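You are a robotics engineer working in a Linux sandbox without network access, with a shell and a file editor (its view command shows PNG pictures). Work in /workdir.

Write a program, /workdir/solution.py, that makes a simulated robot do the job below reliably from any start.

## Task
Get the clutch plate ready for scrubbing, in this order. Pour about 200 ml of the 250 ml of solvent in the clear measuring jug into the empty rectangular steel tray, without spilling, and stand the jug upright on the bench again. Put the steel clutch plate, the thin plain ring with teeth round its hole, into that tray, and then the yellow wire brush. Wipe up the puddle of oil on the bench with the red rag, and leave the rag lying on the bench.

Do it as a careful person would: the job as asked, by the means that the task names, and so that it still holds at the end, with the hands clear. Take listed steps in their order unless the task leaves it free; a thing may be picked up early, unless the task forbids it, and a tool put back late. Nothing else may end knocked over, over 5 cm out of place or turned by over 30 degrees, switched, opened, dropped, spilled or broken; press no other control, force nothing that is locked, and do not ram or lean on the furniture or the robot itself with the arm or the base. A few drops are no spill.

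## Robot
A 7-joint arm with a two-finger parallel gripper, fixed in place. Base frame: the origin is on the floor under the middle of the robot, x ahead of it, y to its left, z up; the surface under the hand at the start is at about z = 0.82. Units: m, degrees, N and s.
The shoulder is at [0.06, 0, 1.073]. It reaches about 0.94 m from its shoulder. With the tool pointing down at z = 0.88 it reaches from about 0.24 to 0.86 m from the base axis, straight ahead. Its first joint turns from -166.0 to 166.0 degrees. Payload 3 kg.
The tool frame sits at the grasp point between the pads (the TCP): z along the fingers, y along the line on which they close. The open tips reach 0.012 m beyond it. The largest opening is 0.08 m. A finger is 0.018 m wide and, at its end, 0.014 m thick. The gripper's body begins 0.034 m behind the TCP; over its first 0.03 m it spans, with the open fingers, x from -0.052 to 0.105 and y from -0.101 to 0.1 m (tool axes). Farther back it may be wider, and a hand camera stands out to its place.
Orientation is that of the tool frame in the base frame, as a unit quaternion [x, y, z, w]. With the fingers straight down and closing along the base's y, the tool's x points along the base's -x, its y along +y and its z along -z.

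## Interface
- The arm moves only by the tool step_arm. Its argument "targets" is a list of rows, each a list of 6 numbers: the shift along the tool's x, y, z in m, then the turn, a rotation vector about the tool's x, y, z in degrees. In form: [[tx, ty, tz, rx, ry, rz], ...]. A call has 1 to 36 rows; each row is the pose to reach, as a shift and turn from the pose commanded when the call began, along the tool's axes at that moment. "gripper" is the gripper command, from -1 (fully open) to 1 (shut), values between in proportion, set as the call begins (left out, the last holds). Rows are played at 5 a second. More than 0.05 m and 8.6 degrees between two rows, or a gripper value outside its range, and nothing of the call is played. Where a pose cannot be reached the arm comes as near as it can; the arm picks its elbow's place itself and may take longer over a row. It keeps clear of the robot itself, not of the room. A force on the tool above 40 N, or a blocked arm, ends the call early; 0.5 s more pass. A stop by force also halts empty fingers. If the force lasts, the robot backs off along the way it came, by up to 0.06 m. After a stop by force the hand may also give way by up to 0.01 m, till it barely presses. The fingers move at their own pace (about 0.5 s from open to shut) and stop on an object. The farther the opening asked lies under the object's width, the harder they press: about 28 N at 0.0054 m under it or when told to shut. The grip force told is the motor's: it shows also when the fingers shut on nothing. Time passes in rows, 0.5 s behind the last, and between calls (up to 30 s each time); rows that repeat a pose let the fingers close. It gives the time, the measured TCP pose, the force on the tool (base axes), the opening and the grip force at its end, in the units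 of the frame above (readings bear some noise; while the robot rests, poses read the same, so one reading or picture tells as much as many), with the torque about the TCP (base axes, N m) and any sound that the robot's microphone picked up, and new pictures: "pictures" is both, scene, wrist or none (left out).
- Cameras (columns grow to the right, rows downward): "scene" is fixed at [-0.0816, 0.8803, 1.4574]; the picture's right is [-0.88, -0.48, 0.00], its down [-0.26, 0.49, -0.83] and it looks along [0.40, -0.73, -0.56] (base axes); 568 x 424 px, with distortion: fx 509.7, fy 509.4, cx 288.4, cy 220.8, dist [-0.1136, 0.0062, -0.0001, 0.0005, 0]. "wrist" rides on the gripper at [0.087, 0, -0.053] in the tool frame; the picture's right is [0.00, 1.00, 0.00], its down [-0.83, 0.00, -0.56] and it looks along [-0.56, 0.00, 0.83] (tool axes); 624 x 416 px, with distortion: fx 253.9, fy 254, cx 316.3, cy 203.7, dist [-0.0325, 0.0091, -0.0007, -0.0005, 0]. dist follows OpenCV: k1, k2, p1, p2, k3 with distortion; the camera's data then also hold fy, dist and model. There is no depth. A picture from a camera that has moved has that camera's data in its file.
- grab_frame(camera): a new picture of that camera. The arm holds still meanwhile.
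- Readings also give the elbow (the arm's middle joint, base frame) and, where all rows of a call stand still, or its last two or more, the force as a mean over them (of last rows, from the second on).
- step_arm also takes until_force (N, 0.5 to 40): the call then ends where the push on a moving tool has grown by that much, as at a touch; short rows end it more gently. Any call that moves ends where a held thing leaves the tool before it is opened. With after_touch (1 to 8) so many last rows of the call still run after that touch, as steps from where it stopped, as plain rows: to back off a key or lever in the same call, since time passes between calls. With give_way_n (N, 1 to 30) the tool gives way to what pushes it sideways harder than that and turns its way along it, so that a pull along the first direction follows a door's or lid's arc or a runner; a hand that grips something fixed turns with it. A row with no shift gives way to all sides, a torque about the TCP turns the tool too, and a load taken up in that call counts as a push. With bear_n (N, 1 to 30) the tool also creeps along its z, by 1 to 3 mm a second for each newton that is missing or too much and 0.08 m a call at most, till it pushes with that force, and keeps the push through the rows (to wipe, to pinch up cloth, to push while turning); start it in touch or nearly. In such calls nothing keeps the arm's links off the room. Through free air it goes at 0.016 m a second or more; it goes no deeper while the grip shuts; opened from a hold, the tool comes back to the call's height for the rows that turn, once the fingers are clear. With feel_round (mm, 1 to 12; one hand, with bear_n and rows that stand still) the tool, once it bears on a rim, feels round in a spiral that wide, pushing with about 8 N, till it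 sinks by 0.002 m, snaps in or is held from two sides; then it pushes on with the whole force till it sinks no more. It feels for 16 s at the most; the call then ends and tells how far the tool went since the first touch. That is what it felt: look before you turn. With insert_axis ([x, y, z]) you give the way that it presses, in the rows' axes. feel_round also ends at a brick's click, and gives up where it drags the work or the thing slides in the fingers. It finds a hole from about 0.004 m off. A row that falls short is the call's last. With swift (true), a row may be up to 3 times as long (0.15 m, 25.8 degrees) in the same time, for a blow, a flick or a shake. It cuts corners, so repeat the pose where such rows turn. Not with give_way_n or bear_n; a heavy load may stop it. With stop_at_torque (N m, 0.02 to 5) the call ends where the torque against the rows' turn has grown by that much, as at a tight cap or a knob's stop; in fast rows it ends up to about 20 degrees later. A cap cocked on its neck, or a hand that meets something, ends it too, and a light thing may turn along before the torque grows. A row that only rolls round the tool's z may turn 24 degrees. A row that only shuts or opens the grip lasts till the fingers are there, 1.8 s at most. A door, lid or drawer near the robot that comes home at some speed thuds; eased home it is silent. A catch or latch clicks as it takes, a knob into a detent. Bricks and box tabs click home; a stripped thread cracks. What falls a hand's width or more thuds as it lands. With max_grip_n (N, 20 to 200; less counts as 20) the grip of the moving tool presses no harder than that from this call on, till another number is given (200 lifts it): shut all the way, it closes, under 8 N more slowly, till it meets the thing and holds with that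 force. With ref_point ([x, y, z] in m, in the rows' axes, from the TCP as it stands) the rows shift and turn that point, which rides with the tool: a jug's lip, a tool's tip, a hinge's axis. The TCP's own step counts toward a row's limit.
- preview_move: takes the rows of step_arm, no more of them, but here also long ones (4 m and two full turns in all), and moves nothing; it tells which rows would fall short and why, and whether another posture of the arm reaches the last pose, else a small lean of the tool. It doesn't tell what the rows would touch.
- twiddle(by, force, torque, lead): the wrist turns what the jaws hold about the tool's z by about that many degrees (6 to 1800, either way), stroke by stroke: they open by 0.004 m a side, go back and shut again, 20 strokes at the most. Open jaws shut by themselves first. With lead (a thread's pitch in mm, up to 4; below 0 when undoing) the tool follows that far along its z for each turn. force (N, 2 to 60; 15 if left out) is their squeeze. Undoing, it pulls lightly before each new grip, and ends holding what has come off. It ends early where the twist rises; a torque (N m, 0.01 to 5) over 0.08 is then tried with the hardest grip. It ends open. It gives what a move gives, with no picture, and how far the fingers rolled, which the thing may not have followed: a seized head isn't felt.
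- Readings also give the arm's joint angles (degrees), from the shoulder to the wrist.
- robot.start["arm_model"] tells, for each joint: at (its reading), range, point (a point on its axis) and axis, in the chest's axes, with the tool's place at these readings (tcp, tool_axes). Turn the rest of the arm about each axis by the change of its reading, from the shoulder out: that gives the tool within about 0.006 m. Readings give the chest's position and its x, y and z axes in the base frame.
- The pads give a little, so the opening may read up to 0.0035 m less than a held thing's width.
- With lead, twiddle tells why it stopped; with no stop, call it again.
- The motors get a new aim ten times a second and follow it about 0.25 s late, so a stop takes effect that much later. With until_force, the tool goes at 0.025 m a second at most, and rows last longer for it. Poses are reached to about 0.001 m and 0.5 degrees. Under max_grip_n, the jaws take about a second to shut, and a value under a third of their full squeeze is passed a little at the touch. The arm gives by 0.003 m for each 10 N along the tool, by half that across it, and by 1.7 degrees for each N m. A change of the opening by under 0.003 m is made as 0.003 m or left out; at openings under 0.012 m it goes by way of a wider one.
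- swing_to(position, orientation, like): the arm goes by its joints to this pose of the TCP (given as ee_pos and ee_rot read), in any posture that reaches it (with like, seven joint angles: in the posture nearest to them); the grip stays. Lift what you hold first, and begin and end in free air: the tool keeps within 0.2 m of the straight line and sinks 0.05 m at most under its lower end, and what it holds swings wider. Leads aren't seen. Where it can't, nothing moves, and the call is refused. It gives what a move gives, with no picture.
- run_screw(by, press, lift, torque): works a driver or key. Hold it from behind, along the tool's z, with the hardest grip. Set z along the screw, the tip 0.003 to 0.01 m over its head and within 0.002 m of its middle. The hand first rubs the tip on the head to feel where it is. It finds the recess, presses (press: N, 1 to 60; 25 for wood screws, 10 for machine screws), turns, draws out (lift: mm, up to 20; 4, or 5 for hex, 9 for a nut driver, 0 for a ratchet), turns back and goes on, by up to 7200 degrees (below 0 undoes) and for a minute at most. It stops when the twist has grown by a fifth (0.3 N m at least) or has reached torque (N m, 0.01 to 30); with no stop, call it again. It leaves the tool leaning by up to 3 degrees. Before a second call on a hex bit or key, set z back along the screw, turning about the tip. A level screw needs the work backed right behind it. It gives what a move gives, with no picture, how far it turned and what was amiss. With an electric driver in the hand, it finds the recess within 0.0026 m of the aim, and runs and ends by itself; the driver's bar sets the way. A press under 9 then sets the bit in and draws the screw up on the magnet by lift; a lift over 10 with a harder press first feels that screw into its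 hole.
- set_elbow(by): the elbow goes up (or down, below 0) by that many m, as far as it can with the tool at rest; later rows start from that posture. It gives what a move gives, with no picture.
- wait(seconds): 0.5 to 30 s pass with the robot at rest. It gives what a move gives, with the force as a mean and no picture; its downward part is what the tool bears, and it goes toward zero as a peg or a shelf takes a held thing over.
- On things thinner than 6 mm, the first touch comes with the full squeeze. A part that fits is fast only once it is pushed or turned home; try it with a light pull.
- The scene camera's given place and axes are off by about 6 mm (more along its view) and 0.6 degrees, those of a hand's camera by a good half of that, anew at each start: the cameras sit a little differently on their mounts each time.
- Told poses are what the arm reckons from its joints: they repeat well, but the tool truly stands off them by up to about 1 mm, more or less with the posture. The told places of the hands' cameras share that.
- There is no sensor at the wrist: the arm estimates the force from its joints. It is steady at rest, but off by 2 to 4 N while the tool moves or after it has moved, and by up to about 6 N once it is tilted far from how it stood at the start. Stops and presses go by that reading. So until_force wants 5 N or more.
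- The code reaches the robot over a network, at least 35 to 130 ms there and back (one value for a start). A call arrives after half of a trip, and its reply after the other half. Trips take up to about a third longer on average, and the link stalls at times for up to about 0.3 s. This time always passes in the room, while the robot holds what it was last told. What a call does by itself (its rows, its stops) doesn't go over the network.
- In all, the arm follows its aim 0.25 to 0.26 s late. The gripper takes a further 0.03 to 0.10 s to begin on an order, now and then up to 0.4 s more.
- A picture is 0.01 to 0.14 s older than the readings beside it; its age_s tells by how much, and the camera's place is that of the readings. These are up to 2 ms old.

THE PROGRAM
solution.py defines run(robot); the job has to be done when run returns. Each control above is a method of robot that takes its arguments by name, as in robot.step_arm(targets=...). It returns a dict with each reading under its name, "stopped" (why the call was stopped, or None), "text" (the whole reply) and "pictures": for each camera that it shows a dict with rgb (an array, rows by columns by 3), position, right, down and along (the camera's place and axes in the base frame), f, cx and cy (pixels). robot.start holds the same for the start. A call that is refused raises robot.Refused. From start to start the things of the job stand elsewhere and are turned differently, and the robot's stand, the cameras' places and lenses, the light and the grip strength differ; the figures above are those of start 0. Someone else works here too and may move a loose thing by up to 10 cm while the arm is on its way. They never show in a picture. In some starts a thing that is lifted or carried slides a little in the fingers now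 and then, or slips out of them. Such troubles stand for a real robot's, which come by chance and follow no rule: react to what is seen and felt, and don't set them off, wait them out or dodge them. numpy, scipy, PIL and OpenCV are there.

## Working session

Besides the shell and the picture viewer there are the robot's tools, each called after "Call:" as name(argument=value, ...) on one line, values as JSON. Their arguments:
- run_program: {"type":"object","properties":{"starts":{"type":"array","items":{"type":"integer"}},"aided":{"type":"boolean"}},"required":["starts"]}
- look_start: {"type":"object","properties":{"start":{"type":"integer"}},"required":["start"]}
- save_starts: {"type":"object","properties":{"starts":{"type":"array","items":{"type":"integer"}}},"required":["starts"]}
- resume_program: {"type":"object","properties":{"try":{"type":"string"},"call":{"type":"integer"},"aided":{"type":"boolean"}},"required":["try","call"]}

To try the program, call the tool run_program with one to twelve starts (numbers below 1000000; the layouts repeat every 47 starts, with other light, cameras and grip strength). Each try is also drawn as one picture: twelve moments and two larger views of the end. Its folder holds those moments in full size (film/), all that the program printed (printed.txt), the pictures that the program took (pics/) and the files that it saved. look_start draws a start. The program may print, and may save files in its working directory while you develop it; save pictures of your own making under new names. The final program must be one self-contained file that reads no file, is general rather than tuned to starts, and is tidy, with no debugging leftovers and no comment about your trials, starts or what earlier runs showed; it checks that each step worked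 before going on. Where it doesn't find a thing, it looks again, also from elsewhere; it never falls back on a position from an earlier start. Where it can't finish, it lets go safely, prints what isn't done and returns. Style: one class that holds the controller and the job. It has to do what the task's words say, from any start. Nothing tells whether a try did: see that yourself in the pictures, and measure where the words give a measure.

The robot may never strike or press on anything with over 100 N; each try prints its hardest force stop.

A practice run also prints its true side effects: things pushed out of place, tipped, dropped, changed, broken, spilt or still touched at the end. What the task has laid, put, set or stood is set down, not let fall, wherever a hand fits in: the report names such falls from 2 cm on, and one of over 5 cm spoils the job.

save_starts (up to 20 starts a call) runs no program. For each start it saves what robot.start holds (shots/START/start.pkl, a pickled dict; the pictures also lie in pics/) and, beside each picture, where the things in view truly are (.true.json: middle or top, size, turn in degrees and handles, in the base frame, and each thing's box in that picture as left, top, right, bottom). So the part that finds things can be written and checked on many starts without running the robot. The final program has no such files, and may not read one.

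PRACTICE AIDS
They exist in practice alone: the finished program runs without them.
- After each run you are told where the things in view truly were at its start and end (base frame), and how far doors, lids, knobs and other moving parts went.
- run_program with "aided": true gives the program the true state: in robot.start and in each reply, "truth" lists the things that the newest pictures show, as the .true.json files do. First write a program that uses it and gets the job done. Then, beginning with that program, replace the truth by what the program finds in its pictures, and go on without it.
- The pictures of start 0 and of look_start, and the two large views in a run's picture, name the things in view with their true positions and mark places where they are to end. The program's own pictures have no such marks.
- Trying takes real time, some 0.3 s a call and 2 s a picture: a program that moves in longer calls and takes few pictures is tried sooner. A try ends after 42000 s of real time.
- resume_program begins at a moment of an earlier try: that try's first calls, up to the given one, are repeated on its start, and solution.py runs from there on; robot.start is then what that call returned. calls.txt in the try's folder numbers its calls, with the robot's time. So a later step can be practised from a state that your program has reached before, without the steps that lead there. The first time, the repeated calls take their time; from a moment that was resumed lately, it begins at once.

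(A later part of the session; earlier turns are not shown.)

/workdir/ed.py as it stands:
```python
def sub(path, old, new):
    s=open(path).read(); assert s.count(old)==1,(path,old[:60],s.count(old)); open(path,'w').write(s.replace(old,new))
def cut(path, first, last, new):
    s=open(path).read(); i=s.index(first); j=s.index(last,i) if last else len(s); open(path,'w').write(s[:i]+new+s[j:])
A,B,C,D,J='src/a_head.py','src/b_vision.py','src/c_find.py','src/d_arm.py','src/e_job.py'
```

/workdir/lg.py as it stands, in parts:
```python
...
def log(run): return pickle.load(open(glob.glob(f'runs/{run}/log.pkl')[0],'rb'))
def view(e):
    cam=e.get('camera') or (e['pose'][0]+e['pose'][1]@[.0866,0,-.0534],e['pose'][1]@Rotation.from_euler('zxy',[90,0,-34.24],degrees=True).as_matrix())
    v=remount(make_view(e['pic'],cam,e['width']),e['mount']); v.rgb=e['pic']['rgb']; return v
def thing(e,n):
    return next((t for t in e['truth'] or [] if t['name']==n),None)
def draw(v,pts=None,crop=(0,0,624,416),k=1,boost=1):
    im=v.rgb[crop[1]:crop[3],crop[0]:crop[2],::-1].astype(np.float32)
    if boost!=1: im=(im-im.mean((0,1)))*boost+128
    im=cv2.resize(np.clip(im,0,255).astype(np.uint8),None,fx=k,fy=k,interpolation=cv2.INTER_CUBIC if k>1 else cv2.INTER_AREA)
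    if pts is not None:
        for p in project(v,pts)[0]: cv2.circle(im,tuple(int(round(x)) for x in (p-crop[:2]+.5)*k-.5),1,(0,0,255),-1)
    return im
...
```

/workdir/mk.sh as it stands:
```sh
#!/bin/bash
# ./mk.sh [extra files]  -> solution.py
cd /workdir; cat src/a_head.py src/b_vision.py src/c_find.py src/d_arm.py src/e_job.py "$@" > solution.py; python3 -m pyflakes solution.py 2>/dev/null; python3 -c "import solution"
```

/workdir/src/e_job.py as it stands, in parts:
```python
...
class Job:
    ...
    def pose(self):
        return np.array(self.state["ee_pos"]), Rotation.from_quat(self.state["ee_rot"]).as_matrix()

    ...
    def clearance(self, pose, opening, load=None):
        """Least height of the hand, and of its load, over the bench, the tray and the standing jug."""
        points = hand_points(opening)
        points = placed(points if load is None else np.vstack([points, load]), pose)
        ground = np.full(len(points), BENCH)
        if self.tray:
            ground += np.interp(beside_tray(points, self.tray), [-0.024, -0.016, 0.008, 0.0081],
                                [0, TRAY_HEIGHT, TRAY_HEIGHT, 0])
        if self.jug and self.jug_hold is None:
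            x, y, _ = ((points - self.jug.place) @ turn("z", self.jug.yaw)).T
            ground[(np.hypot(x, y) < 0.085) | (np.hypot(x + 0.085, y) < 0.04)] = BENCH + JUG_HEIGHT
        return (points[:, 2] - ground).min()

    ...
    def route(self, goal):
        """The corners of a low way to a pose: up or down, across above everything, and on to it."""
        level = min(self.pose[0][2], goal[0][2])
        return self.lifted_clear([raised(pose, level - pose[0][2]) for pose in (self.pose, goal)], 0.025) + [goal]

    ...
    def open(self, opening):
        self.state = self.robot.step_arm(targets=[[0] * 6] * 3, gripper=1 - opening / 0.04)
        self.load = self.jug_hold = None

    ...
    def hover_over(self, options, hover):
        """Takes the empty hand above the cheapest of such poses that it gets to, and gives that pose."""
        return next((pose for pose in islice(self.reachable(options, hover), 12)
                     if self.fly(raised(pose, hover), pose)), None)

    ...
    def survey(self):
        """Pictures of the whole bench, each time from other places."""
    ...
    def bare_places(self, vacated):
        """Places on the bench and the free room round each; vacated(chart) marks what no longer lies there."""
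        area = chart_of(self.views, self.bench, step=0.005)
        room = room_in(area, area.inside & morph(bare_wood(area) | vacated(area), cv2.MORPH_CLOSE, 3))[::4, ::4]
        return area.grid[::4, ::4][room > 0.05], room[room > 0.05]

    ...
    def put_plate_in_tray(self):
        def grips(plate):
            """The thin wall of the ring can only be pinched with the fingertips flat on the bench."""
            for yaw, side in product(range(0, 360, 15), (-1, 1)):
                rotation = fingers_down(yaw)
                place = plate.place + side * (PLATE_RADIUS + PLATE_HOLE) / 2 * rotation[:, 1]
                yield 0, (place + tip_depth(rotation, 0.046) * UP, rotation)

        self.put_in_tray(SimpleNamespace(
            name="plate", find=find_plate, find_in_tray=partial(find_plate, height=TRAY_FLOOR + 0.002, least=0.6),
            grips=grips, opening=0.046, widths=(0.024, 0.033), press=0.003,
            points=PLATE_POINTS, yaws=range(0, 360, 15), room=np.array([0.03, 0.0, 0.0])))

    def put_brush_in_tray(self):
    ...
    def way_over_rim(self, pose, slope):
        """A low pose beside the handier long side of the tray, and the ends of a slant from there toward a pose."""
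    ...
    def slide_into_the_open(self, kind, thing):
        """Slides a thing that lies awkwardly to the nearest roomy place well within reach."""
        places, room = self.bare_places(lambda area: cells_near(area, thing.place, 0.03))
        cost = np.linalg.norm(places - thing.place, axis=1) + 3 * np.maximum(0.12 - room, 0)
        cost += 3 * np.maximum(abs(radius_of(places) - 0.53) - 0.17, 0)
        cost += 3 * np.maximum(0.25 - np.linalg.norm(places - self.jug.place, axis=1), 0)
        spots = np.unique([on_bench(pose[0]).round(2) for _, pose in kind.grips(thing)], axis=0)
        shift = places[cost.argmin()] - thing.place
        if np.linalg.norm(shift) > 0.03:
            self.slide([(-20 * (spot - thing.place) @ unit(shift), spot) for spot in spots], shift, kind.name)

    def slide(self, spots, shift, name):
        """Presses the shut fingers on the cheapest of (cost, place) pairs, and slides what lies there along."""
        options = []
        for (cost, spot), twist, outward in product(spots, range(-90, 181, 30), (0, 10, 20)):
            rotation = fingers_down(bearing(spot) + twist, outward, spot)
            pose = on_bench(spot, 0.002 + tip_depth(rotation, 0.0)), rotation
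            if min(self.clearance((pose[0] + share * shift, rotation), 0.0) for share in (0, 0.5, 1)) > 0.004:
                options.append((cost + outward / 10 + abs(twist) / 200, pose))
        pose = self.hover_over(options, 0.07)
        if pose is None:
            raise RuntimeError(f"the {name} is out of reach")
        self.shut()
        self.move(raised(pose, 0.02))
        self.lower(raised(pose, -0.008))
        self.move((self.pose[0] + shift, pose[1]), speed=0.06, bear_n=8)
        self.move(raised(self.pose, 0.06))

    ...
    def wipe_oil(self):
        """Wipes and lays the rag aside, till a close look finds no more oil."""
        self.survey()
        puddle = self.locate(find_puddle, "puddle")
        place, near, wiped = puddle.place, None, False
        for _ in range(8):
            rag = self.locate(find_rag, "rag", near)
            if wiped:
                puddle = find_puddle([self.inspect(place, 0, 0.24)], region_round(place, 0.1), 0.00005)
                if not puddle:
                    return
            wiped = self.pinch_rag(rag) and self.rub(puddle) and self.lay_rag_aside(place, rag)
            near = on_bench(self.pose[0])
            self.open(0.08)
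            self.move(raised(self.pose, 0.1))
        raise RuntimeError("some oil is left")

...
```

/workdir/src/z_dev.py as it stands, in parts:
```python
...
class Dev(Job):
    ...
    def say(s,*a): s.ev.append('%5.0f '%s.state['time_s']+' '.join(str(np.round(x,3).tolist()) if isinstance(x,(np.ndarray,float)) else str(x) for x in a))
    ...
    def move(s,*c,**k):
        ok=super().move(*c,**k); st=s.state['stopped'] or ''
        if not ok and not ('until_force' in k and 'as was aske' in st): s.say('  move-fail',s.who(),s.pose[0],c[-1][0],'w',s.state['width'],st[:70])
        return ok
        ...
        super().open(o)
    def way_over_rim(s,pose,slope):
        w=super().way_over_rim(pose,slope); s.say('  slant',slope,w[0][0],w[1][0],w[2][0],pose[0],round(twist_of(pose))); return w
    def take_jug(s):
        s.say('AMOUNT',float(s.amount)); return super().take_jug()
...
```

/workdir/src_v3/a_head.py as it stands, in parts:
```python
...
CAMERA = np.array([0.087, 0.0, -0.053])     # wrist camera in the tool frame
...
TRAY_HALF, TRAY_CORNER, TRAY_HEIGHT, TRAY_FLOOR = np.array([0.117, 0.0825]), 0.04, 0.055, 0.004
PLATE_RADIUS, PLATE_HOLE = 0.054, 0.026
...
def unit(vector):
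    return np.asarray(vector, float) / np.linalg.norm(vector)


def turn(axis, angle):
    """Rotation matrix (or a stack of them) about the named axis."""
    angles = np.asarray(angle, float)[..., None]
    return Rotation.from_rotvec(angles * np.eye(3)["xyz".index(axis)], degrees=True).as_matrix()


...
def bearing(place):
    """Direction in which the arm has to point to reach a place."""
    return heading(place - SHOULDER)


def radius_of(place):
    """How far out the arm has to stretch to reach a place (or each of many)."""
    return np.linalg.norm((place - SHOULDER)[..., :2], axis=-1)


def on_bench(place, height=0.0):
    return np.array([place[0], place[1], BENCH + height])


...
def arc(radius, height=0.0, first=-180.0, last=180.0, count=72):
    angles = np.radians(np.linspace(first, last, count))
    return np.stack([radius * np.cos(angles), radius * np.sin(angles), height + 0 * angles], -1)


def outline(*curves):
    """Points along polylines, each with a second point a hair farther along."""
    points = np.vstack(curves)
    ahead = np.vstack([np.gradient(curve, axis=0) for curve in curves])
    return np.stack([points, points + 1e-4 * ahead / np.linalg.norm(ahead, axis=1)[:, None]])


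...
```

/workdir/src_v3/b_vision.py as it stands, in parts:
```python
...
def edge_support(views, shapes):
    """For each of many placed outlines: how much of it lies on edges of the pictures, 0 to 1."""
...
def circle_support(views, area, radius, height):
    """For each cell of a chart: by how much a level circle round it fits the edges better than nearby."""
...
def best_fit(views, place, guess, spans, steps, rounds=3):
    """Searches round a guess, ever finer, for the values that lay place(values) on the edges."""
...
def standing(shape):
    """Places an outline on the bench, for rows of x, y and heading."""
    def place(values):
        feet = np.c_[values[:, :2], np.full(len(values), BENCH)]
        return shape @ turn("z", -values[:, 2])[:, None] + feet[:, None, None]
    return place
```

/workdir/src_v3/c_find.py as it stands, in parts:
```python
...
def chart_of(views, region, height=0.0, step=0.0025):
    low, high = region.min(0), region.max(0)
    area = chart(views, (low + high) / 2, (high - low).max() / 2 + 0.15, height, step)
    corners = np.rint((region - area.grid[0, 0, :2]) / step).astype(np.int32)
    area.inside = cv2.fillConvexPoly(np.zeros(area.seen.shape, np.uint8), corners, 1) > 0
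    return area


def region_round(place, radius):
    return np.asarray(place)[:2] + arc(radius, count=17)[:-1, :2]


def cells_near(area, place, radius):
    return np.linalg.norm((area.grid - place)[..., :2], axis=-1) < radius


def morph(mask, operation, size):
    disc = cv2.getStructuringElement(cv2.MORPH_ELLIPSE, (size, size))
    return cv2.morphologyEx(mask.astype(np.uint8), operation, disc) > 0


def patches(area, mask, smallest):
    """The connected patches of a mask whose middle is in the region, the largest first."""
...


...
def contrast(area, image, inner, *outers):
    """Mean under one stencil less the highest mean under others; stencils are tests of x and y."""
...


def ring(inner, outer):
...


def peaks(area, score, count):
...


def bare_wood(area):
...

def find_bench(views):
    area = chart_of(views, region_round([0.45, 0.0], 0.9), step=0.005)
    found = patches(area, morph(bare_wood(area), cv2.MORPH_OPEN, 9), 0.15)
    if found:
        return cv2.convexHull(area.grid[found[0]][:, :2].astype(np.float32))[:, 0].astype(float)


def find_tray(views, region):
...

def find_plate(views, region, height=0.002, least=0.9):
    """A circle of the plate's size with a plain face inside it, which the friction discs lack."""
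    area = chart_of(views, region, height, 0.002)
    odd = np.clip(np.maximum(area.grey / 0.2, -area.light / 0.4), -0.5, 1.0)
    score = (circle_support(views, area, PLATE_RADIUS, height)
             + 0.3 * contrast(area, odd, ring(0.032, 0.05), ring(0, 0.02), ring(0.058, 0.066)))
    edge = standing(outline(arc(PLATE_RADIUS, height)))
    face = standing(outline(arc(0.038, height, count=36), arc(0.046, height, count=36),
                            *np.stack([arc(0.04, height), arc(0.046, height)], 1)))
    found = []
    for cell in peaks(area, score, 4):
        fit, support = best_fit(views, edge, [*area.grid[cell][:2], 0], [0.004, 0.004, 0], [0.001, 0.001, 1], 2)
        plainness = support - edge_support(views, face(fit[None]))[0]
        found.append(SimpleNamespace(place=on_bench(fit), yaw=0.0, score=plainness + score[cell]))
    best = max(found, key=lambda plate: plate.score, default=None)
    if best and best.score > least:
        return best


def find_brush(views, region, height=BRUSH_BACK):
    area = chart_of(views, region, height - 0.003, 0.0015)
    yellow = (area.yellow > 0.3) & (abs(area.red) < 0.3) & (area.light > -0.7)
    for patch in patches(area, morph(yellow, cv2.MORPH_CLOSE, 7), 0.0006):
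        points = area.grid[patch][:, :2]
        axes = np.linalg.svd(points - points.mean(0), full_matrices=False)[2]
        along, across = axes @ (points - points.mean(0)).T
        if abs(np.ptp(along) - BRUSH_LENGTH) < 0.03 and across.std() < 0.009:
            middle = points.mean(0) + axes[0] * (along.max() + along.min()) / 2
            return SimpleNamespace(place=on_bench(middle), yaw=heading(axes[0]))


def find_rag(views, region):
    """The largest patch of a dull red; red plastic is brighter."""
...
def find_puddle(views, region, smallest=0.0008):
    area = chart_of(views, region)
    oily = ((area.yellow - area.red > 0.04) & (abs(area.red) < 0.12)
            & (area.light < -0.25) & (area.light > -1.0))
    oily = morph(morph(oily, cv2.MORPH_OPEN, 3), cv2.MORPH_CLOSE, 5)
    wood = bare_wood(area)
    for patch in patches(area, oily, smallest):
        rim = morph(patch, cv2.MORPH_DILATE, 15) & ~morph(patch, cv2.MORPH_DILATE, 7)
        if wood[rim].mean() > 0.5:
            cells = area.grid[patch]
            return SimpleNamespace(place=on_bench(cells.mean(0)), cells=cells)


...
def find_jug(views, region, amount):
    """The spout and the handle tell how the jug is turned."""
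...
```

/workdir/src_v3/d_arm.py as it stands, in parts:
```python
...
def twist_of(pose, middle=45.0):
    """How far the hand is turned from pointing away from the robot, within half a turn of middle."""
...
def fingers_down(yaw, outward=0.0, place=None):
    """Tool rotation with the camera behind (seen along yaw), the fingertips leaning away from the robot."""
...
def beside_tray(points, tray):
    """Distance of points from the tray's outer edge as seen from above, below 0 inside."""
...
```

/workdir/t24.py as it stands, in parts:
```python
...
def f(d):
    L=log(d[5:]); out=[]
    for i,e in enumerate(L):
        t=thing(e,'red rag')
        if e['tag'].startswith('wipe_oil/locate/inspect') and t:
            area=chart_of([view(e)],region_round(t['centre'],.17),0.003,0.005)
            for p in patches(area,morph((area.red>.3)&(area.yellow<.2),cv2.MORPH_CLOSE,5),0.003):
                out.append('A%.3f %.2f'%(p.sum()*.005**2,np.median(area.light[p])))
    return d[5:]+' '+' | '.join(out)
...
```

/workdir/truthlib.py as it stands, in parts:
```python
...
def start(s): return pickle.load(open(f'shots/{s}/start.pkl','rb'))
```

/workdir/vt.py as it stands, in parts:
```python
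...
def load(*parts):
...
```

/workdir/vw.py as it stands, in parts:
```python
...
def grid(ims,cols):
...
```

```bash
cd /workdir && cat > t30.py <<'E'
import pickle,numpy as np
np.set_printoptions(precision=2,suppress=True,linewidth=220)
R=pickle.load(open('tmp/plate.pkl','rb'))
for c in R: c['tot']=c['sup']-c['face']+c['cs']+.3*c['co']; c['prof']=np.array(c['prof'])
print('r   ',np.arange(8,66,2))
for multi in (0,1):
    T=[c for c in R if c['dist']<.006 and (len(c['ii'])>1)==multi and c['tilt']<10 and c['z']<.8245]
    F=[c for c in R if c['dist']>.04 and (len(c['ii'])>1)==multi and c['tot']>.55]
    print('multi',multi,len(T),len(F))
    for q in (5,50,95): print('T',q,np.percentile([c['prof'] for c in T],q,0))
    for k in ('tot','sup','face','cs','co','grey','light'): print('  ',k,np.percentile([c[k] for c in T],[0,5,50,95,100]))
    for c in sorted(T,key=lambda c:c['tot'])[:4]: print('  T',c['run'],c['ii'][0],'%.2f'%c['tot'],(c['prof']*100).astype(int))
    for c in sorted([c for c in F if c['grey']<.15],key=lambda c:-c['tot'])[:12]: print('  F',c['run'],c['ii'][0],c['p'],'%.2f g%.2f l%.2f'%(c['tot'],c['grey'],c['light']),(c['prof']*100).astype(int))
E
python3 t30.py
```

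```text
r    [ 8 10 12 14 16 18 20 22 24 26 28 30 32 34 36 38 40 42 44 46 48 50 52 54 56 58 60 62 64]
multi 0 109 32
T 5 [0.06 0.06 0.05 0.06 0.07 0.07 0.12 0.28 0.32 0.14 0.32 0.28 0.15 0.1  0.16 0.12 0.08 0.08 0.08 0.08 0.09 0.2  0.62 0.67 0.52 0.19 0.1  0.09 0.09]
T 50 [0.13 0.12 0.12 0.11 0.12 0.13 0.2  0.4  0.52 0.4  0.45 0.37 0.22 0.15 0.23 0.16 0.12 0.12 0.12 0.11 0.15 0.41 0.71 0.78 0.69 0.4  0.17 0.14 0.13]
T 95 [0.23 0.21 0.2  0.21 0.21 0.23 0.36 0.53 0.63 0.68 0.65 0.55 0.29 0.21 0.29 0.23 0.16 0.17 0.17 0.16 0.3  0.59 0.77 0.88 0.81 0.58 0.33 0.23 0.21]
   tot [0.78 1.1  1.29 1.44 1.47]
   sup [0.62 0.67 0.78 0.88 0.9 ]
   face [0.08 0.09 0.11 0.14 0.18]
   cs [0.31 0.37 0.44 0.51 0.54]
   co [-0.14  0.13  0.6   0.81  0.9 ]
   grey [-0.04 -0.03  0.01  0.05  0.06]
   light [-0.47 -0.35 -0.08  0.04  0.17]
  T 025_start5 7 0.78 [11 12 11 13 21 30 37 45 46 41 32 22 17 12 13 14 15 12 14 15 17 38 58 64 59 45 31 24 18]
  T 025_start5 9 0.82 [16 15 10 11 21 29 37 41 47 51 45 33 16  9 12 16 14 15 14 13 16 39 58 65 58 42 32 27 21]
  T 025_start5 8 0.88 [13  7  8 11 13 19 31 36 40 38 34 26 15  9 14 15 13 14 14 14 19 40 65 71 67 47 30 20 16]
  T 019_start5 21 1.08 [ 7  9 12 13 12 13 22 41 52 53 51 38 16  8 15 15 13 11  9  9 13 41 60 62 53 30 13  8 10]
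  F 025_start6 11 [ 0.78 -0.23] 0.67 g0.11 l-0.19 [23 24 26 27 21 18 16 23 40 46 46 43 34 32 35 35 33 25 24 35 48 58 60 61 52 36 22 19 12]
  F 020_start15 21 [ 0.36 -0.06] 0.66 g0.07 l-0.07 [ 0  0  5  5 14 31 38 35 42 44 50 53 46 40 31 23 14 13 11  9 17 27 42 53 52 48 37 25 17]
  F 024_start13 28 [0.39 0.5 ] 0.64 g-0.02 l0.02 [ 8  9 17 24 26 33 40 44 48 44 39 36 33 33 41 48 57 56 56 57 58 65 64 66 59 48 42 38 38]
  F 025_start6 11 [0.62 0.04] 0.63 g-0.00 l0.03 [23 17 10 13 13 14 19 32 45 52 47 39 38 38 39 43 47 54 57 56 51 53 59 64 56 48 43 39 39]
  F 020_start20 21 [ 0.21 -0.27] 0.63 g0.13 l-0.15 [ 7 11 16 12 10 27 34 35 39 46 49 56 53 43 32 21 16 15  9 10 16 30 43 52 46 40 33 29 18]
  F 020_start27 21 [ 0.36 -0.06] 0.63 g0.02 l-0.01 [ 0  0  0  0 10 24 29 29 32 37 43 48 41 33 25 14 11  9  8  8 14 26 45 51 49 44 36 25 19]
  F 025_start6 5 [ 0.64 -0.57] 0.63 g0.00 l-0.27 [17 14 10 11 14 13 12  8  8 11 14 23 22 18 21 25 34 47 55 58 61 65 64 66 64 57 52 47 40]
  F 025_start0 9 [0.38 0.5 ] 0.62 g-0.01 l0.03 [ 6 10 17 24 26 29 36 43 41 38 33 29 29 31 36 41 49 53 53 49 55 54 60 61 54 45 37 33 31]
  F 020_start10 33 [0.85 0.12] 0.61 g0.00 l-0.53 [22 19 12  8 12 12 13 15 15 18 18 17 17 20 27 29 28 33 38 43 47 55 57 62 61 53 46 42 33]
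  F 019_start25 23 [ 0.36 -0.06] 0.61 g0.00 l0.00 [ 0  0  0  0  0  0  6 18 22 25 30 37 38 36 29 25 16 12  9  9 12 23 41 50 44 33 26 17 15]
  F 020_start10 34 [0.85 0.12] 0.59 g0.00 l-0.45 [18 20 20 17 10 14 19 21 25 25 19 16 16 20 19 19 16 24 34 38 43 46 54 60 57 49 39 33 26]
  F 024_start16 23 [ 0.65 -0.59] 0.59 g0.00 l-0.08 [ 0  3 14 20 23 24 27 25 23 22 26 22  5  3  4  8 15 20 26 31 34 43 51 53 48 38 29 27 23]
multi 1 37 152
T 5 [0.09 0.08 0.06 0.08 0.11 0.19 0.33 0.45 0.53 0.55 0.53 0.46 0.31 0.19 0.16 0.14 0.12 0.11 0.13 0.23 0.38 0.52 0.6  0.63 0.62 0.55 0.39 0.24 0.15]
T 50 [0.13 0.13 0.13 0.16 0.21 0.33 0.49 0.61 0.66 0.68 0.66 0.59 0.46 0.29 0.22 0.18 0.15 0.14 0.2  0.32 0.48 0.62 0.71 0.74 0.73 0.66 0.52 0.34 0.21]
T 95 [0.19 0.19 0.17 0.23 0.34 0.49 0.61 0.69 0.74 0.75 0.75 0.7  0.6  0.46 0.34 0.26 0.2  0.21 0.3  0.45 0.59 0.69 0.76 0.78 0.78 0.73 0.64 0.48 0.33]
   tot [0.62 0.68 1.11 1.24 1.26]
   sup [0.6  0.63 0.74 0.78 0.79]
   face [0.1  0.1  0.12 0.16 0.18]
   cs [0.17 0.24 0.29 0.33 0.34]
   co [-0.06  0.03  0.72  0.87  0.91]
   grey [-0.06 -0.05 -0.02  0.01  0.02]
   light [-0.41 -0.37  0.01  0.13  0.15]
  T 025_start5 20 0.62 [ 9 14 16 20 29 38 47 55 59 59 55 48 37 25 16 15 15 18 20 26 38 49 56 60 59 56 47 37 27]
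  T 025_start5 10 0.66 [16 14 15 22 32 43 54 61 63 62 58 48 36 23 16 14 15 16 18 24 37 48 57 61 61 56 46 36 28]
  T 025_start5 15 0.68 [13 14 15 20 28 42 52 59 62 62 57 47 34 23 19 17 18 19 21 26 38 52 60 63 62 56 47 36 26]
  T 019_start5 0 1.02 [11 12 13 16 25 40 52 60 65 66 63 57 46 33 23 17 13 13 18 31 46 57 63 64 62 56 44 31 20]
  F 019_start51 26 [0.8  0.67] 0.83 g0.03 l-0.12 [24 26 30 37 43 50 53 63 71 75 77 76 73 64 50 35 27 28 39 53 63 71 74 75 75 72 68 58 43]
  F 019_start19 0 [0.83 0.56] 0.81 g-0.05 l-0.23 [26 32 41 50 61 70 75 81 84 84 84 81 77 70 60 46 35 33 44 57 67 72 75 77 76 73 68 60 49]
  F 019_start51 0 [0.79 0.67] 0.79 g-0.04 l-0.21 [30 38 45 52 58 63 68 71 75 76 80 80 78 72 65 54 41 39 47 58 67 73 77 79 79 78 74 64 52]
  F 024_start19 0 [0.83 0.56] 0.79 g-0.04 l-0.23 [25 30 38 48 59 69 76 81 84 85 85 83 79 72 61 47 37 35 41 54 63 71 74 77 76 74 71 65 55]
  F 020_start16 0 [ 0.99 -0.29] 0.78 g-0.03 l-0.27 [23 34 45 56 65 72 77 79 82 83 84 82 77 70 59 46 37 38 44 55 65 71 75 77 76 74 67 59 43]
  F 020_start9 0 [0.9  0.49] 0.78 g-0.04 l-0.19 [31 39 48 57 67 75 80 83 84 84 83 81 77 71 62 49 40 38 46 56 65 71 75 76 75 73 69 62 50]
  F 020_start23 0 [0.86 0.52] 0.78 g-0.05 l-0.23 [26 33 42 53 65 74 80 83 85 86 85 82 77 69 57 45 35 35 44 57 67 71 74 75 74 71 65 57 46]
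  F 019_start51 21 [0.79 0.67] 0.78 g-0.06 l-0.30 [27 33 41 51 62 70 75 78 80 81 81 79 74 65 53 39 28 29 40 53 65 72 76 76 74 70 64 53 38]
  F 025_start9 0 [0.9  0.49] 0.77 g-0.04 l-0.21 [21 32 46 58 67 75 81 84 86 86 85 82 78 71 60 48 38 37 45 58 67 72 74 75 74 72 68 56 47]
  F 020_start27 0 [0.83 0.56] 0.77 g-0.03 l-0.25 [25 31 40 50 61 68 74 78 81 84 84 82 78 70 58 47 35 33 43 55 65 71 74 76 74 72 67 59 49]
  F 025_start6 0 [ 0.99 -0.29] 0.77 g-0.03 l-0.23 [20 32 43 53 60 67 73 78 80 82 82 80 77 71 61 46 34 34 46 58 66 71 73 75 74 73 67 60 48]
  F 019_start25 0 [0.83 0.55] 0.77 g-0.03 l-0.23 [32 38 46 56 65 72 77 80 82 83 84 82 78 73 64 52 42 41 45 55 65 71 74 76 74 73 69 62 54]
```

```bash
cd /workdir && cat > t31.py <<'E'
import pickle,numpy as np
np.set_printoptions(precision=2,suppress=True,linewidth=220)
R=pickle.load(open('tmp/plate.pkl','rb'))
for c in R: c['prof']=np.array(c['prof']); p=c['prof']; c['f2']=p[16:18].mean(); c['hole']=p[8:11].mean()
for name,f in (('a',lambda c:c['sup']-2.5*c['f2']+c['cs']+.3*c['co']),('b',lambda c:c['sup']+.5*c['hole']-3*c['f2']+c['cs']+.3*c['co']),('c',lambda c:c['sup']+c['hole']-4*c['f2']+c['cs']+.2*c['co']),('d',lambda c:c['sup']+c['hole']-3*c['f2']+2*c['cs']+.2*c['co'])):
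  for multi in (0,1):
    T=[c for c in R if c['dist']<.006 and (len(c['ii'])>1)==multi and c['tilt']<10 and c['z']<.8245]
    F=[c for c in R if c['dist']>.04 and (len(c['ii'])>1)==multi and c['grey']<.15]
    print(name,multi,'T',np.sort([f(c) for c in T])[:7],'F',[(round(f(c),2),c['run'][4:],c['ii'][0],c['p'].round(2).tolist()) for c in sorted(F,key=f)[::-1][:5]])
E
python3 t31.py | sed 's/np.float64//g'
```

```text
a 0 T [0.58 0.59 0.69 0.72 0.81 0.84 0.85] F [((0.56), 'start13', 22, [0.7, 0.12]), ((0.56), 'start46', 8, [0.87, 0.16]), ((0.54), 'start13', 21, [0.7, 0.12]), ((0.5), 'start40', 22, [0.84, 0.12]), ((0.47), 'start9', 6, [0.85, 0.01])]
a 1 T [0.36 0.4  0.41 0.72 0.75 0.76 0.77] F [((0.4), 'start9', 0, [0.07, 0.77]), ((0.34), 'start46', 0, [1.21, -0.13]), ((0.33), 'start51', 26, [0.8, 0.67]), ((0.32), 'start40', 0, [1.21, -0.13]), ((0.31), 'start5', 15, [0.36, 0.93])]
b 0 T [0.71 0.75 0.75 0.81 0.98 1.   1.01] F [((0.67), 'start46', 8, [0.87, 0.16]), ((0.63), 'start12', 21, [0.69, 0.15]), ((0.58), 'start27', 21, [0.36, -0.06]), ((0.57), 'start9', 9, [0.73, 0.07]), ((0.56), 'start15', 21, [0.36, -0.06])]
b 1 T [0.56 0.61 0.64 0.98 1.01 1.02 1.02] F [((0.57), 'start51', 26, [0.8, 0.67]), ((0.53), 'start51', 21, [0.79, 0.67]), ((0.45), 'start20', 0, [0.99, -0.23]), ((0.43), 'start21', 0, [0.9, 0.56]), ((0.41), 'start0', 12, [0.87, 0.53])]
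c 0 T [0.64 0.78 0.84 0.88 0.95 0.98 0.99] F [((0.81), 'start12', 21, [0.69, 0.15]), ((0.72), 'start46', 8, [0.87, 0.16]), ((0.66), 'start27', 21, [0.36, -0.06]), ((0.65), 'start15', 21, [0.36, -0.06]), ((0.64), 'start9', 9, [0.73, 0.07])]
c 1 T [0.67 0.73 0.79 1.07 1.11 1.12 1.13] F [((0.64), 'start51', 26, [0.8, 0.67]), ((0.64), 'start51', 21, [0.79, 0.67]), ((0.53), 'start21', 0, [0.9, 0.56]), ((0.52), 'start20', 0, [0.99, -0.23]), ((0.47), 'start19', 0, [0.83, 0.56])]
d 0 T [1.23 1.26 1.3  1.38 1.54 1.54 1.54] F [((1.06), 'start46', 8, [0.87, 0.16]), ((1.02), 'start23', 21, [0.71, 0.13]), ((0.99), 'start12', 21, [0.69, 0.15]), ((0.99), 'start10', 35, [0.77, 0.2]), ((0.97), 'start15', 21, [0.36, -0.06])]
d 1 T [1.01 1.15 1.18 1.55 1.56 1.57 1.58] F [((1.13), 'start51', 21, [0.79, 0.67]), ((1.12), 'start51', 26, [0.8, 0.67]), ((1.02), 'start19', 0, [0.83, 0.56]), ((0.97), 'start20', 0, [0.99, -0.23]), ((0.97), 'start21', 0, [0.9, 0.56])]
```

```bash
cd /workdir && cp src_v3/e_job.py src/e_job.py && python3 - <<'E'
from ed import *
sub('src/z_dev.py','''    def way_over_rim(s,pose,slope):
        w=super().way_over_rim(pose,slope); s.say('  slant',slope,w[0][0],w[1][0],w[2][0],pose[0],round(twist_of(pose))); return w
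''','')
cut(C,'def find_plate(','def find_brush(','''def find_plate(views, region, height=0.002, least=1.15):
    """A ring of the plate's size with a plain face, which the friction discs lack, and a hole, unlike the hub."""
    area = chart_of(views, region, height, 0.002)
    odd = np.clip(np.maximum(area.grey / 0.2, -area.light / 0.4), -0.5, 1.0)
    score = (2 * circle_support(views, area, PLATE_RADIUS, height)
             + 0.2 * contrast(area, odd, ring(0.032, 0.05), ring(0, 0.02), ring(0.058, 0.066))
             - 2 * np.maximum(contrast(area, area.grey, ring(0, 0.018), ring(0.058, 0.066)), 0))

    def circles(*radii):
        return standing(outline(*[arc(radius, height) for radius in radii]))

    found = []
    for cell in peaks(area, score, 6):
        fit, edge = best_fit(views, circles(PLATE_RADIUS), [*area.grid[cell][:2], 0],
                             [0.004, 0.004, 0], [0.001, 0.001, 1], 2)
        hole, face = (edge_support(views, circles(*radii)(fit[None]))[0]
                      for radii in ((0.024, 0.026, 0.028), (0.04, 0.042)))
        found.append(SimpleNamespace(place=on_bench(fit), yaw=0.0, score=score[cell] + edge + hole - 3 * face))
    best = max(found, key=lambda plate: plate.score, default=None)
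    if best and best.score > least:
        return best


''')
sub(C,'''    oily = ((area.yellow - area.red > 0.04) & (abs(area.red) < 0.12)
            & (area.light < -0.25) & (area.light > -1.0))
    oily = morph(morph(oily, cv2.MORPH_OPEN, 3), cv2.MORPH_CLOSE, 5)
    wood = bare_wood(area)
    for patch in patches(area, oily, smallest):''','''    wood = bare_wood(area)
    for patch in patches(area, oily_wood(area), smallest):''')
sub(C,'''def find_bench(views):''','''def oily_wood(area):
    oily = (area.yellow - area.red > 0.04) & (abs(area.red) < 0.12) & (area.light < -0.25) & (area.light > -1.0)
    return morph(morph(oily, cv2.MORPH_OPEN, 3), cv2.MORPH_CLOSE, 5)


def find_bench(views):''')
sub(J,"self.bare_places(lambda area: cells_near(area, thing.place, 0.03))","self.bare_places(lambda area: cells_near(area, thing.place, 0.03)\n                                        | morph(oily_wood(area), cv2.MORPH_DILATE, 5))")
sub(J,'''        for (cost, spot), twist, outward in product(spots, range(-90, 181, 30), (0, 10, 20)):
            rotation = fingers_down(bearing(spot) + twist, outward, spot)
''','''        for (cost, spot), twist, lean in product(spots, range(-90, 181, 30), (0, 10, -10, 20, -20, 40)):
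            rotation = fingers_down(bearing(spot) + twist) @ turn("y", lean)
''')
sub(J,"cost + outward / 10 + abs(twist) / 200, pose))\n        pose = self.hover_over(options, 0.07)","cost + abs(lean) / 10 + abs(twist) / 200, pose))\n        pose = self.hover_over(options, 0.07)")
sub(J,"[-0.024, -0.016, 0.008, 0.0081]","[-0.024, -0.016, 0.005, 0.0051]")
E
./mk.sh; cat > t32.py <<'E'
from lg import *
import glob
print('lean +40: camera height over TCP',(fingers_down(0)@turn('y',40)@CAMERA)[2], 'finger dir',(fingers_down(0)@turn('y',40))[:,2])
out=[];neg=[]
for d in sorted(glob.glob('runs/02[045]_*')+glob.glob('runs/019_*')):
    L=pickle.load(open(d+'/log.pkl','rb'))
    for i,e in enumerate(L):
        if not e['tray']: continue
        t=thing(e,'steel clutch plate')
        if 'put_plate' in e['tag'] and 'is_in_tray' in e['tag'] or ('tray' not in e['tag'] and 'locate/inspect' in e['tag'] and 'pour' in e['tag']):
            f=find_plate([view(e)],region_round(e['tray'].place,.09),.006,-9)
            inside=t and beside_tray(np.array(t['centre']),e['tray'])<-.02
            (out if inside else neg).append(round(float(f.score),2) if f else None)
print(sorted(out)); print(neg)
L=log('025_start6')
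for i in (19,20,21,22,24): f=find_plate([view(L[i])],region_round([.77,-.23],.22),least=-9); print('hub',f.place,round(f.score,2))
L=log('025_start5')
for i in (7,8,9): f=find_plate([view(L[i])],region_round([.66,.176],.17),least=-9); print('oil',f.place,round(f.score,2))
L=log('025_start40')
for i in (0,7,8,13,14,15):
    f=find_puddle([view(L[i])],region_round([.65,.1],.17)); print('smear',i,f and (f.place,len(f.cells)*6.25e-2))
E
python3 t32.py
```

```text
lean +40: camera height over TCP 0.09652287752803476 finger dir [-0.64  0.   -0.77]
[1.34, 1.37, 1.4, 1.41, 1.41, 1.42, 1.44, 1.52, 1.57, 1.57, 1.63, 1.63, 1.64, 1.66, 1.66, 1.67, 1.68, 1.69, 1.69, 1.73, 1.74, 1.75, 1.77, 1.77, 1.78, 1.78, 1.81, 1.87, 1.9, 1.97]
[0.37, 0.54, 0.47, 0.54, 0.44, 0.55, 0.38, 0.44, 0.45, 0.47]
hub [ 0.99 -0.29  0.82] 1.32
hub [ 0.99 -0.29  0.82] 1.3
hub [ 0.99 -0.29  0.82] 1.11
hub [ 0.99 -0.29  0.82] 1.21
hub [ 0.75 -0.44  0.82] 0.74
oil [0.74 0.17 0.82] 1.24
oil [0.74 0.17 0.82] 1.38
oil [0.74 0.17 0.82] 1.32
smear 0 (array([0.68, 0.13, 0.82]), 17.6875)
smear 7 (array([0.67, 0.13, 0.82]), 43.25)
smear 8 None
smear 13 None
smear 14 None
smear 15 (array([0.64, 0.09, 0.82]), 14.625)
```

```bash
cd /workdir && cat > t33.py <<'E'
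from lg import *
L=log('025_start40'); ims=[]
reg=region_round([.66,.1],.05)
base=chart_of([view(L[i]) for i in range(5)],reg)
def show(a):
    f=lambda x,s: cv2.applyColorMap(np.clip(128+x*s,0,255).astype(np.uint8),cv2.COLORMAP_JET)
    return [cv2.resize(f(x,s),None,fx=2,fy=2) for x,s in ((a.light,250),(a.yellow-a.red,1000))]
ims+=show(base)
for i in (7,8,13,15): ims+=show(chart_of([view(L[i])],reg))
cv2.imwrite('tmp/b.png',tile(ims,4))
cv2.imwrite('tmp/a.png',tile([draw(view(L[i]),k=1) for i in (7,8,13,15)],2))
E
python3 t33.py
```

```text
(no output)
```

View /workdir/tmp/a.png

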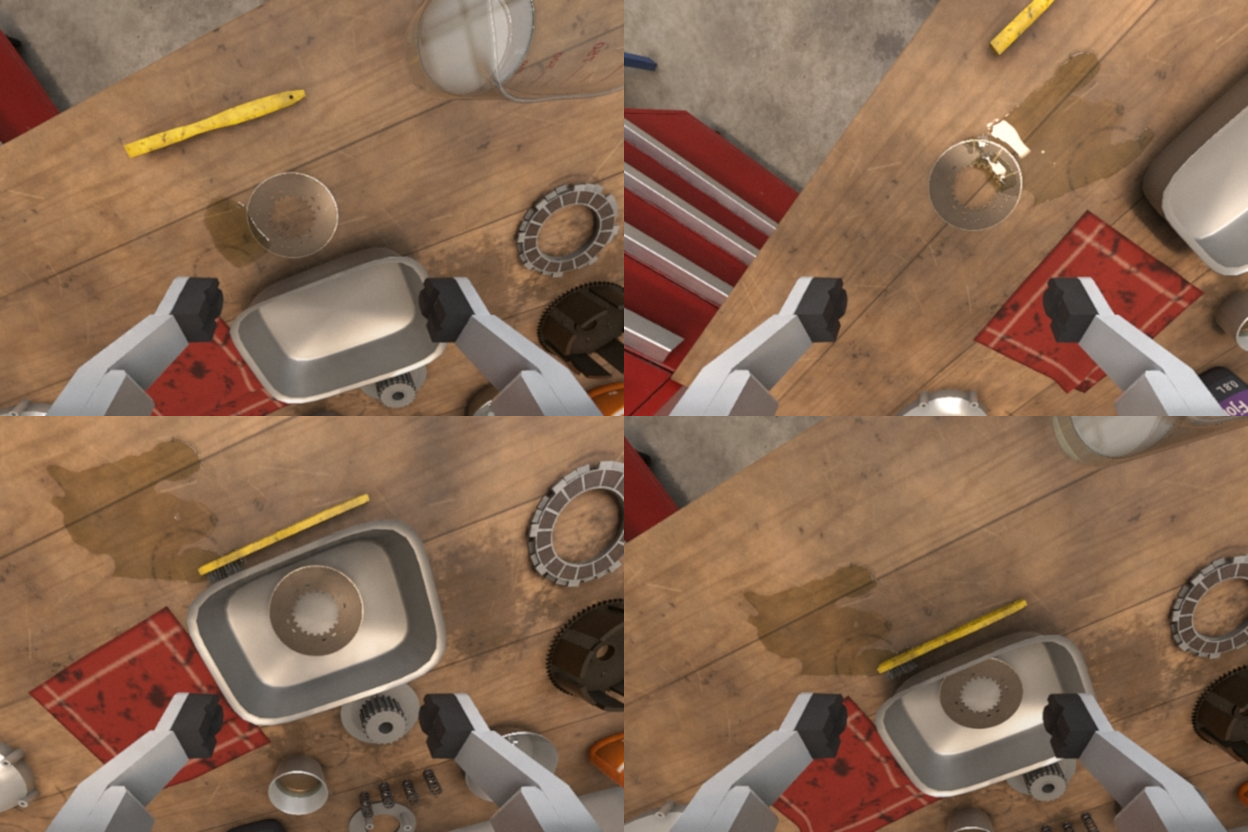

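View /workdir/tmp/b.png

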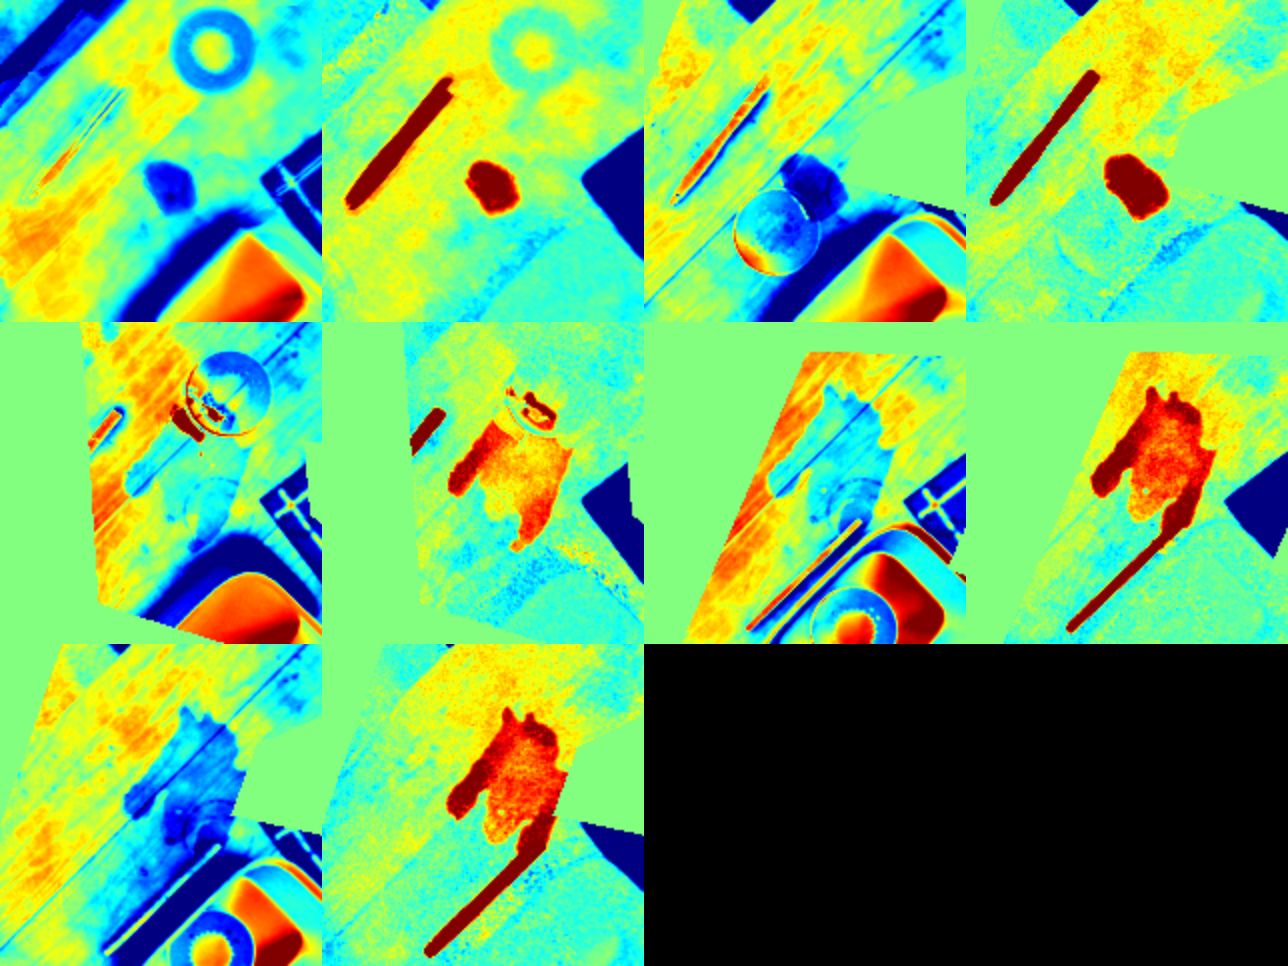

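```bash
cd /workdir && cat > t34.py <<'E'
from lg import *
import glob
ims=[]
f=lambda x,s: cv2.applyColorMap(np.clip(128+x*s,0,255).astype(np.uint8),cv2.COLORMAP_JET)
for d in sorted(glob.glob('runs/02[04]_*')+glob.glob('runs/019_*')):
    L=pickle.load(open(d+'/log.pkl','rb'))
    post=[i for i,e in enumerate(L) if e['tag']=='wipe_oil/inspect']; pre=[i for i,e in enumerate(L) if e['tag']=='wipe_oil/locate/inspect']
    if not post: continue
    vs=[view(L[i]) for i in range(5)]; p=find_puddle(vs,find_bench(vs))
    row=[]
    for i in (pre[0],post[-1]):
        a=chart_of([view(L[i])],region_round(p.place,.01)); m=(a.yellow-a.red-.15*np.clip(a.light,-.4,1))*(abs(a.red)<.12)
        im=f(cv2.GaussianBlur(m,(0,0),.7)-.045,128/.09); cv2.putText(im,d[5:].replace('start',''),(2,10),0,.35,(0,0,0)); row.append(im)
    ims+=row
cv2.imwrite('tmp/b.png',tile(ims,10))
E
python3 t34.py
```

```text
(no output)
```

View /workdir/tmp/b.png

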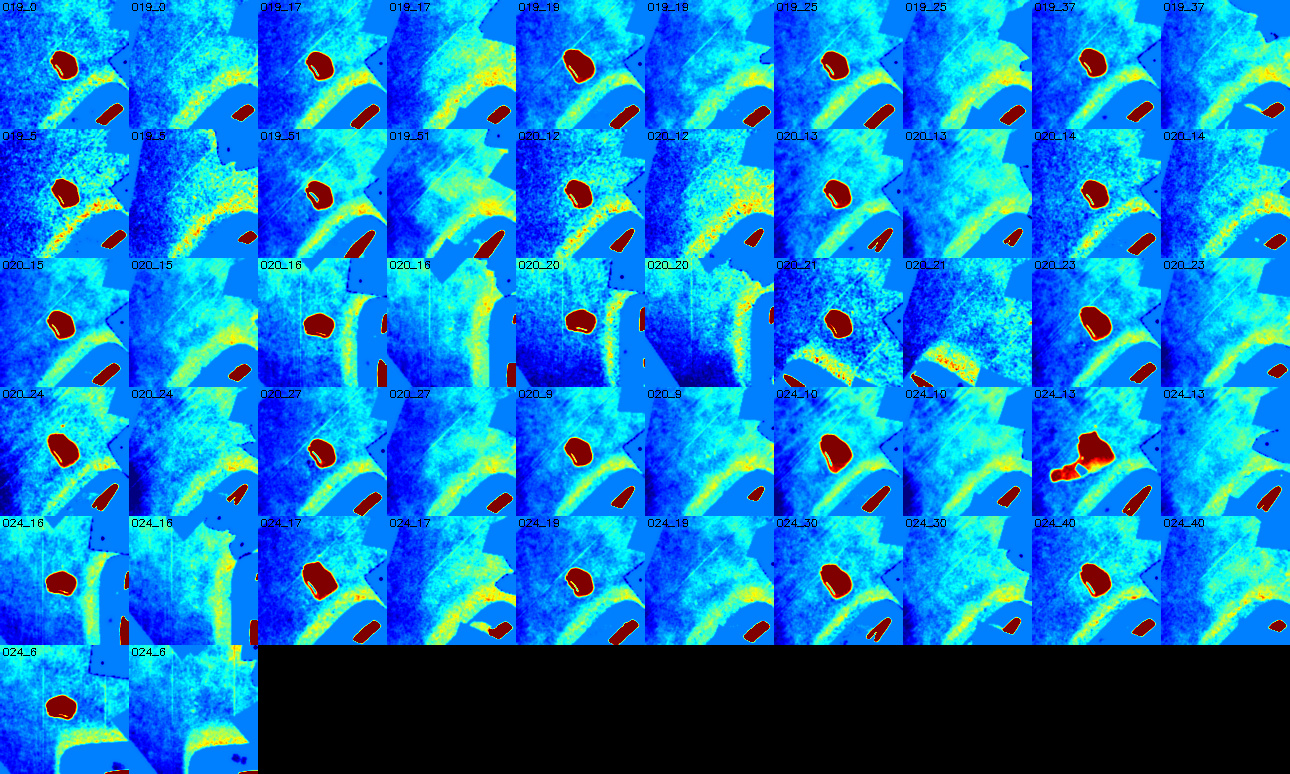

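```bash
cd /workdir && python3 - <<'E'
from ed import *
cut(C,'def oily_wood(','def find_bench(','''def oily_wood(area):
    """Oil makes the wood darker and yellower, even as a thin smear."""
    tinge = area.yellow - area.red
    oily = ((tinge > np.maximum(0.04, 0.085 + 0.15 * area.light)) & (tinge < 0.35) & (abs(area.red) < 0.12)
            & (area.light < 0) & (area.light > -1.0))
    return morph(morph(oily, cv2.MORPH_OPEN, 3), cv2.MORPH_CLOSE, 5)


''')
sub(J,"region_round(place, 0.1), 0.00005)","region_round(place, 0.14), 0.00005)")
sub(J,"height=TRAY_FLOOR + 0.002, least=0.6)","height=TRAY_FLOOR + 0.002, least=0.9)")
E
cat > t35.py <<'E'
from lg import *
import glob
A=lambda p: p and round(len(p.cells)*6.25e-2)
for d in sorted(glob.glob('runs/02[04]_*')+glob.glob('runs/019_*')):
    L=pickle.load(open(d+'/log.pkl','rb'))
    post=[i for i,e in enumerate(L) if e['tag']=='wipe_oil/inspect']; pre=[i for i,e in enumerate(L) if e['tag']=='wipe_oil/locate/inspect']; sv=[i for i,e in enumerate(L) if e['tag']=='wipe_oil/survey']
    if not post: continue
    vs=[view(L[i]) for i in range(5)]; p=find_puddle(vs,find_bench(vs)); vs=[view(L[i]) for i in sv]; q=find_puddle(vs,find_bench(vs))
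    print(d[5:],A(p),A(q),round(np.linalg.norm(p.place-q.place)*1e3),A(find_puddle([view(L[pre[0]])],region_round(p.place,.17))),A(find_puddle([view(L[post[-1]])],region_round(p.place,.14),.00005)),end=' | ')
L=log('025_start40')
for i in (0,7,8,13,14,15): print('smear',i,A(find_puddle([view(L[i])],region_round([.65,.1],.17))))
E
python3 t35.py
```

```text
019_start0 31 33 3 32 None | 019_start17 33 33 4 35 None | 019_start19 30 41 2 44 None | 019_start25 30 30 3 35 None | 019_start37 30 32 5 34 None | 019_start5 32 34 5 35 None | 019_start51 32 34 5 35 None | 020_start12 32 32 1 35 None | 020_start13 32 32 4 33 None | 020_start14 32 31 2 34 None | 020_start15 31 32 6 35 None | 020_start16 32 33 9 35 None | 020_start20 31 33 7 34 None | 020_start21 33 33 5 35 None | 020_start23 42 42 2 45 None | 020_start24 33 44 4 45 None | 020_start27 26 31 5 34 None | 020_start9 34 34 1 35 None | 024_start10 34 48 5 47 None | 024_start13 32 75 22 77 None | 024_start16 32 33 8 35 None | 024_start17 33 51 5 52 None | 024_start19 29 31 5 34 None | 024_start30 38 43 3 44 None | 024_start40 32 42 2 40 None | 024_start6 31 33 10 35 None | smear 0 22
smear 7 45
smear 8 25
smear 13 140
smear 14 None
smear 15 154
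```

```bash
cd /workdir && cat > tmp/x5.py <<'E'
class X(Dev):
    # forced release on the first attempt of each thing, to test recovery
    def lower_into_tray(s,kind,hold):
        if kind.name in s.did: return super().lower_into_tray(kind,hold)
        s.did.add(kind.name); mode=s.mode[kind.name=='brush']; T=turn('z',s.tray.yaw); out=T[:,1]*np.sign(T[:,1]@(s.pud.place-s.tray.place)); R=s.pose[1]
        if kind.name=='brush' and mode=='rim': R=min((fingers_down(s.tray.yaw+k) for k in (0,180)),key=lambda R:abs(twist_of((s.tray.place,R))-45))
        if mode=='oil': c,z=s.pud.place+.02*unit(s.tray.place-s.pud.place),.862
        if mode=='rim': c,z=s.tray.place+out*(.0825+(.05 if kind.name=='plate' else .025)),.897
        if mode=='rag':
            e=s.rag.cells[s.rag.depth>.01]; c=e[(radius_of(e)+2*np.maximum(.08-beside_tray(e,s.tray),0)).argmin()]; z=.862
        p=c-R@hold[0]; p[2]=z
        s.move(*s.route((p,R))); s.open(kind.opening); s.say('FORCED',mode); s.state=s.robot.wait(seconds=1)
    def look(s):
        v=super().look(); s.say('   ',[(t['name'][:7],t['centre'],t['tilt']) for t in s.log[-1]['truth'] if 'plate' in t['name'] or 'brush' in t['name']]); return v
    def run(s):
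        s.did=set(); s.survey(); s.tray=find_tray(s.views,s.bench); s.jug=find_jug(s.views,s.bench,250) or SimpleNamespace(place=np.array([0,2,.82]),yaw=0)
        s.pud=find_puddle(s.views,s.bench); s.rag=find_rag(s.views,s.bench)
        s.mode=MODES[round(s.robot.start['truth'][0]['centre'][0],3)] if 0 else [('oil','rim'),('rag','oil'),('rim','rag')][int(abs(s.jug.place[0])*1e5)%3]; print(s.mode)
        try: s.put_plate_in_tray(); s.put_brush_in_tray(); s.wipe_oil(); print('ok')
        except RuntimeError as e: print('FAILED',e)
Dev=X
E
./mk.sh src/z_dev.py tmp/x5.py
```

```text
(no output)
```

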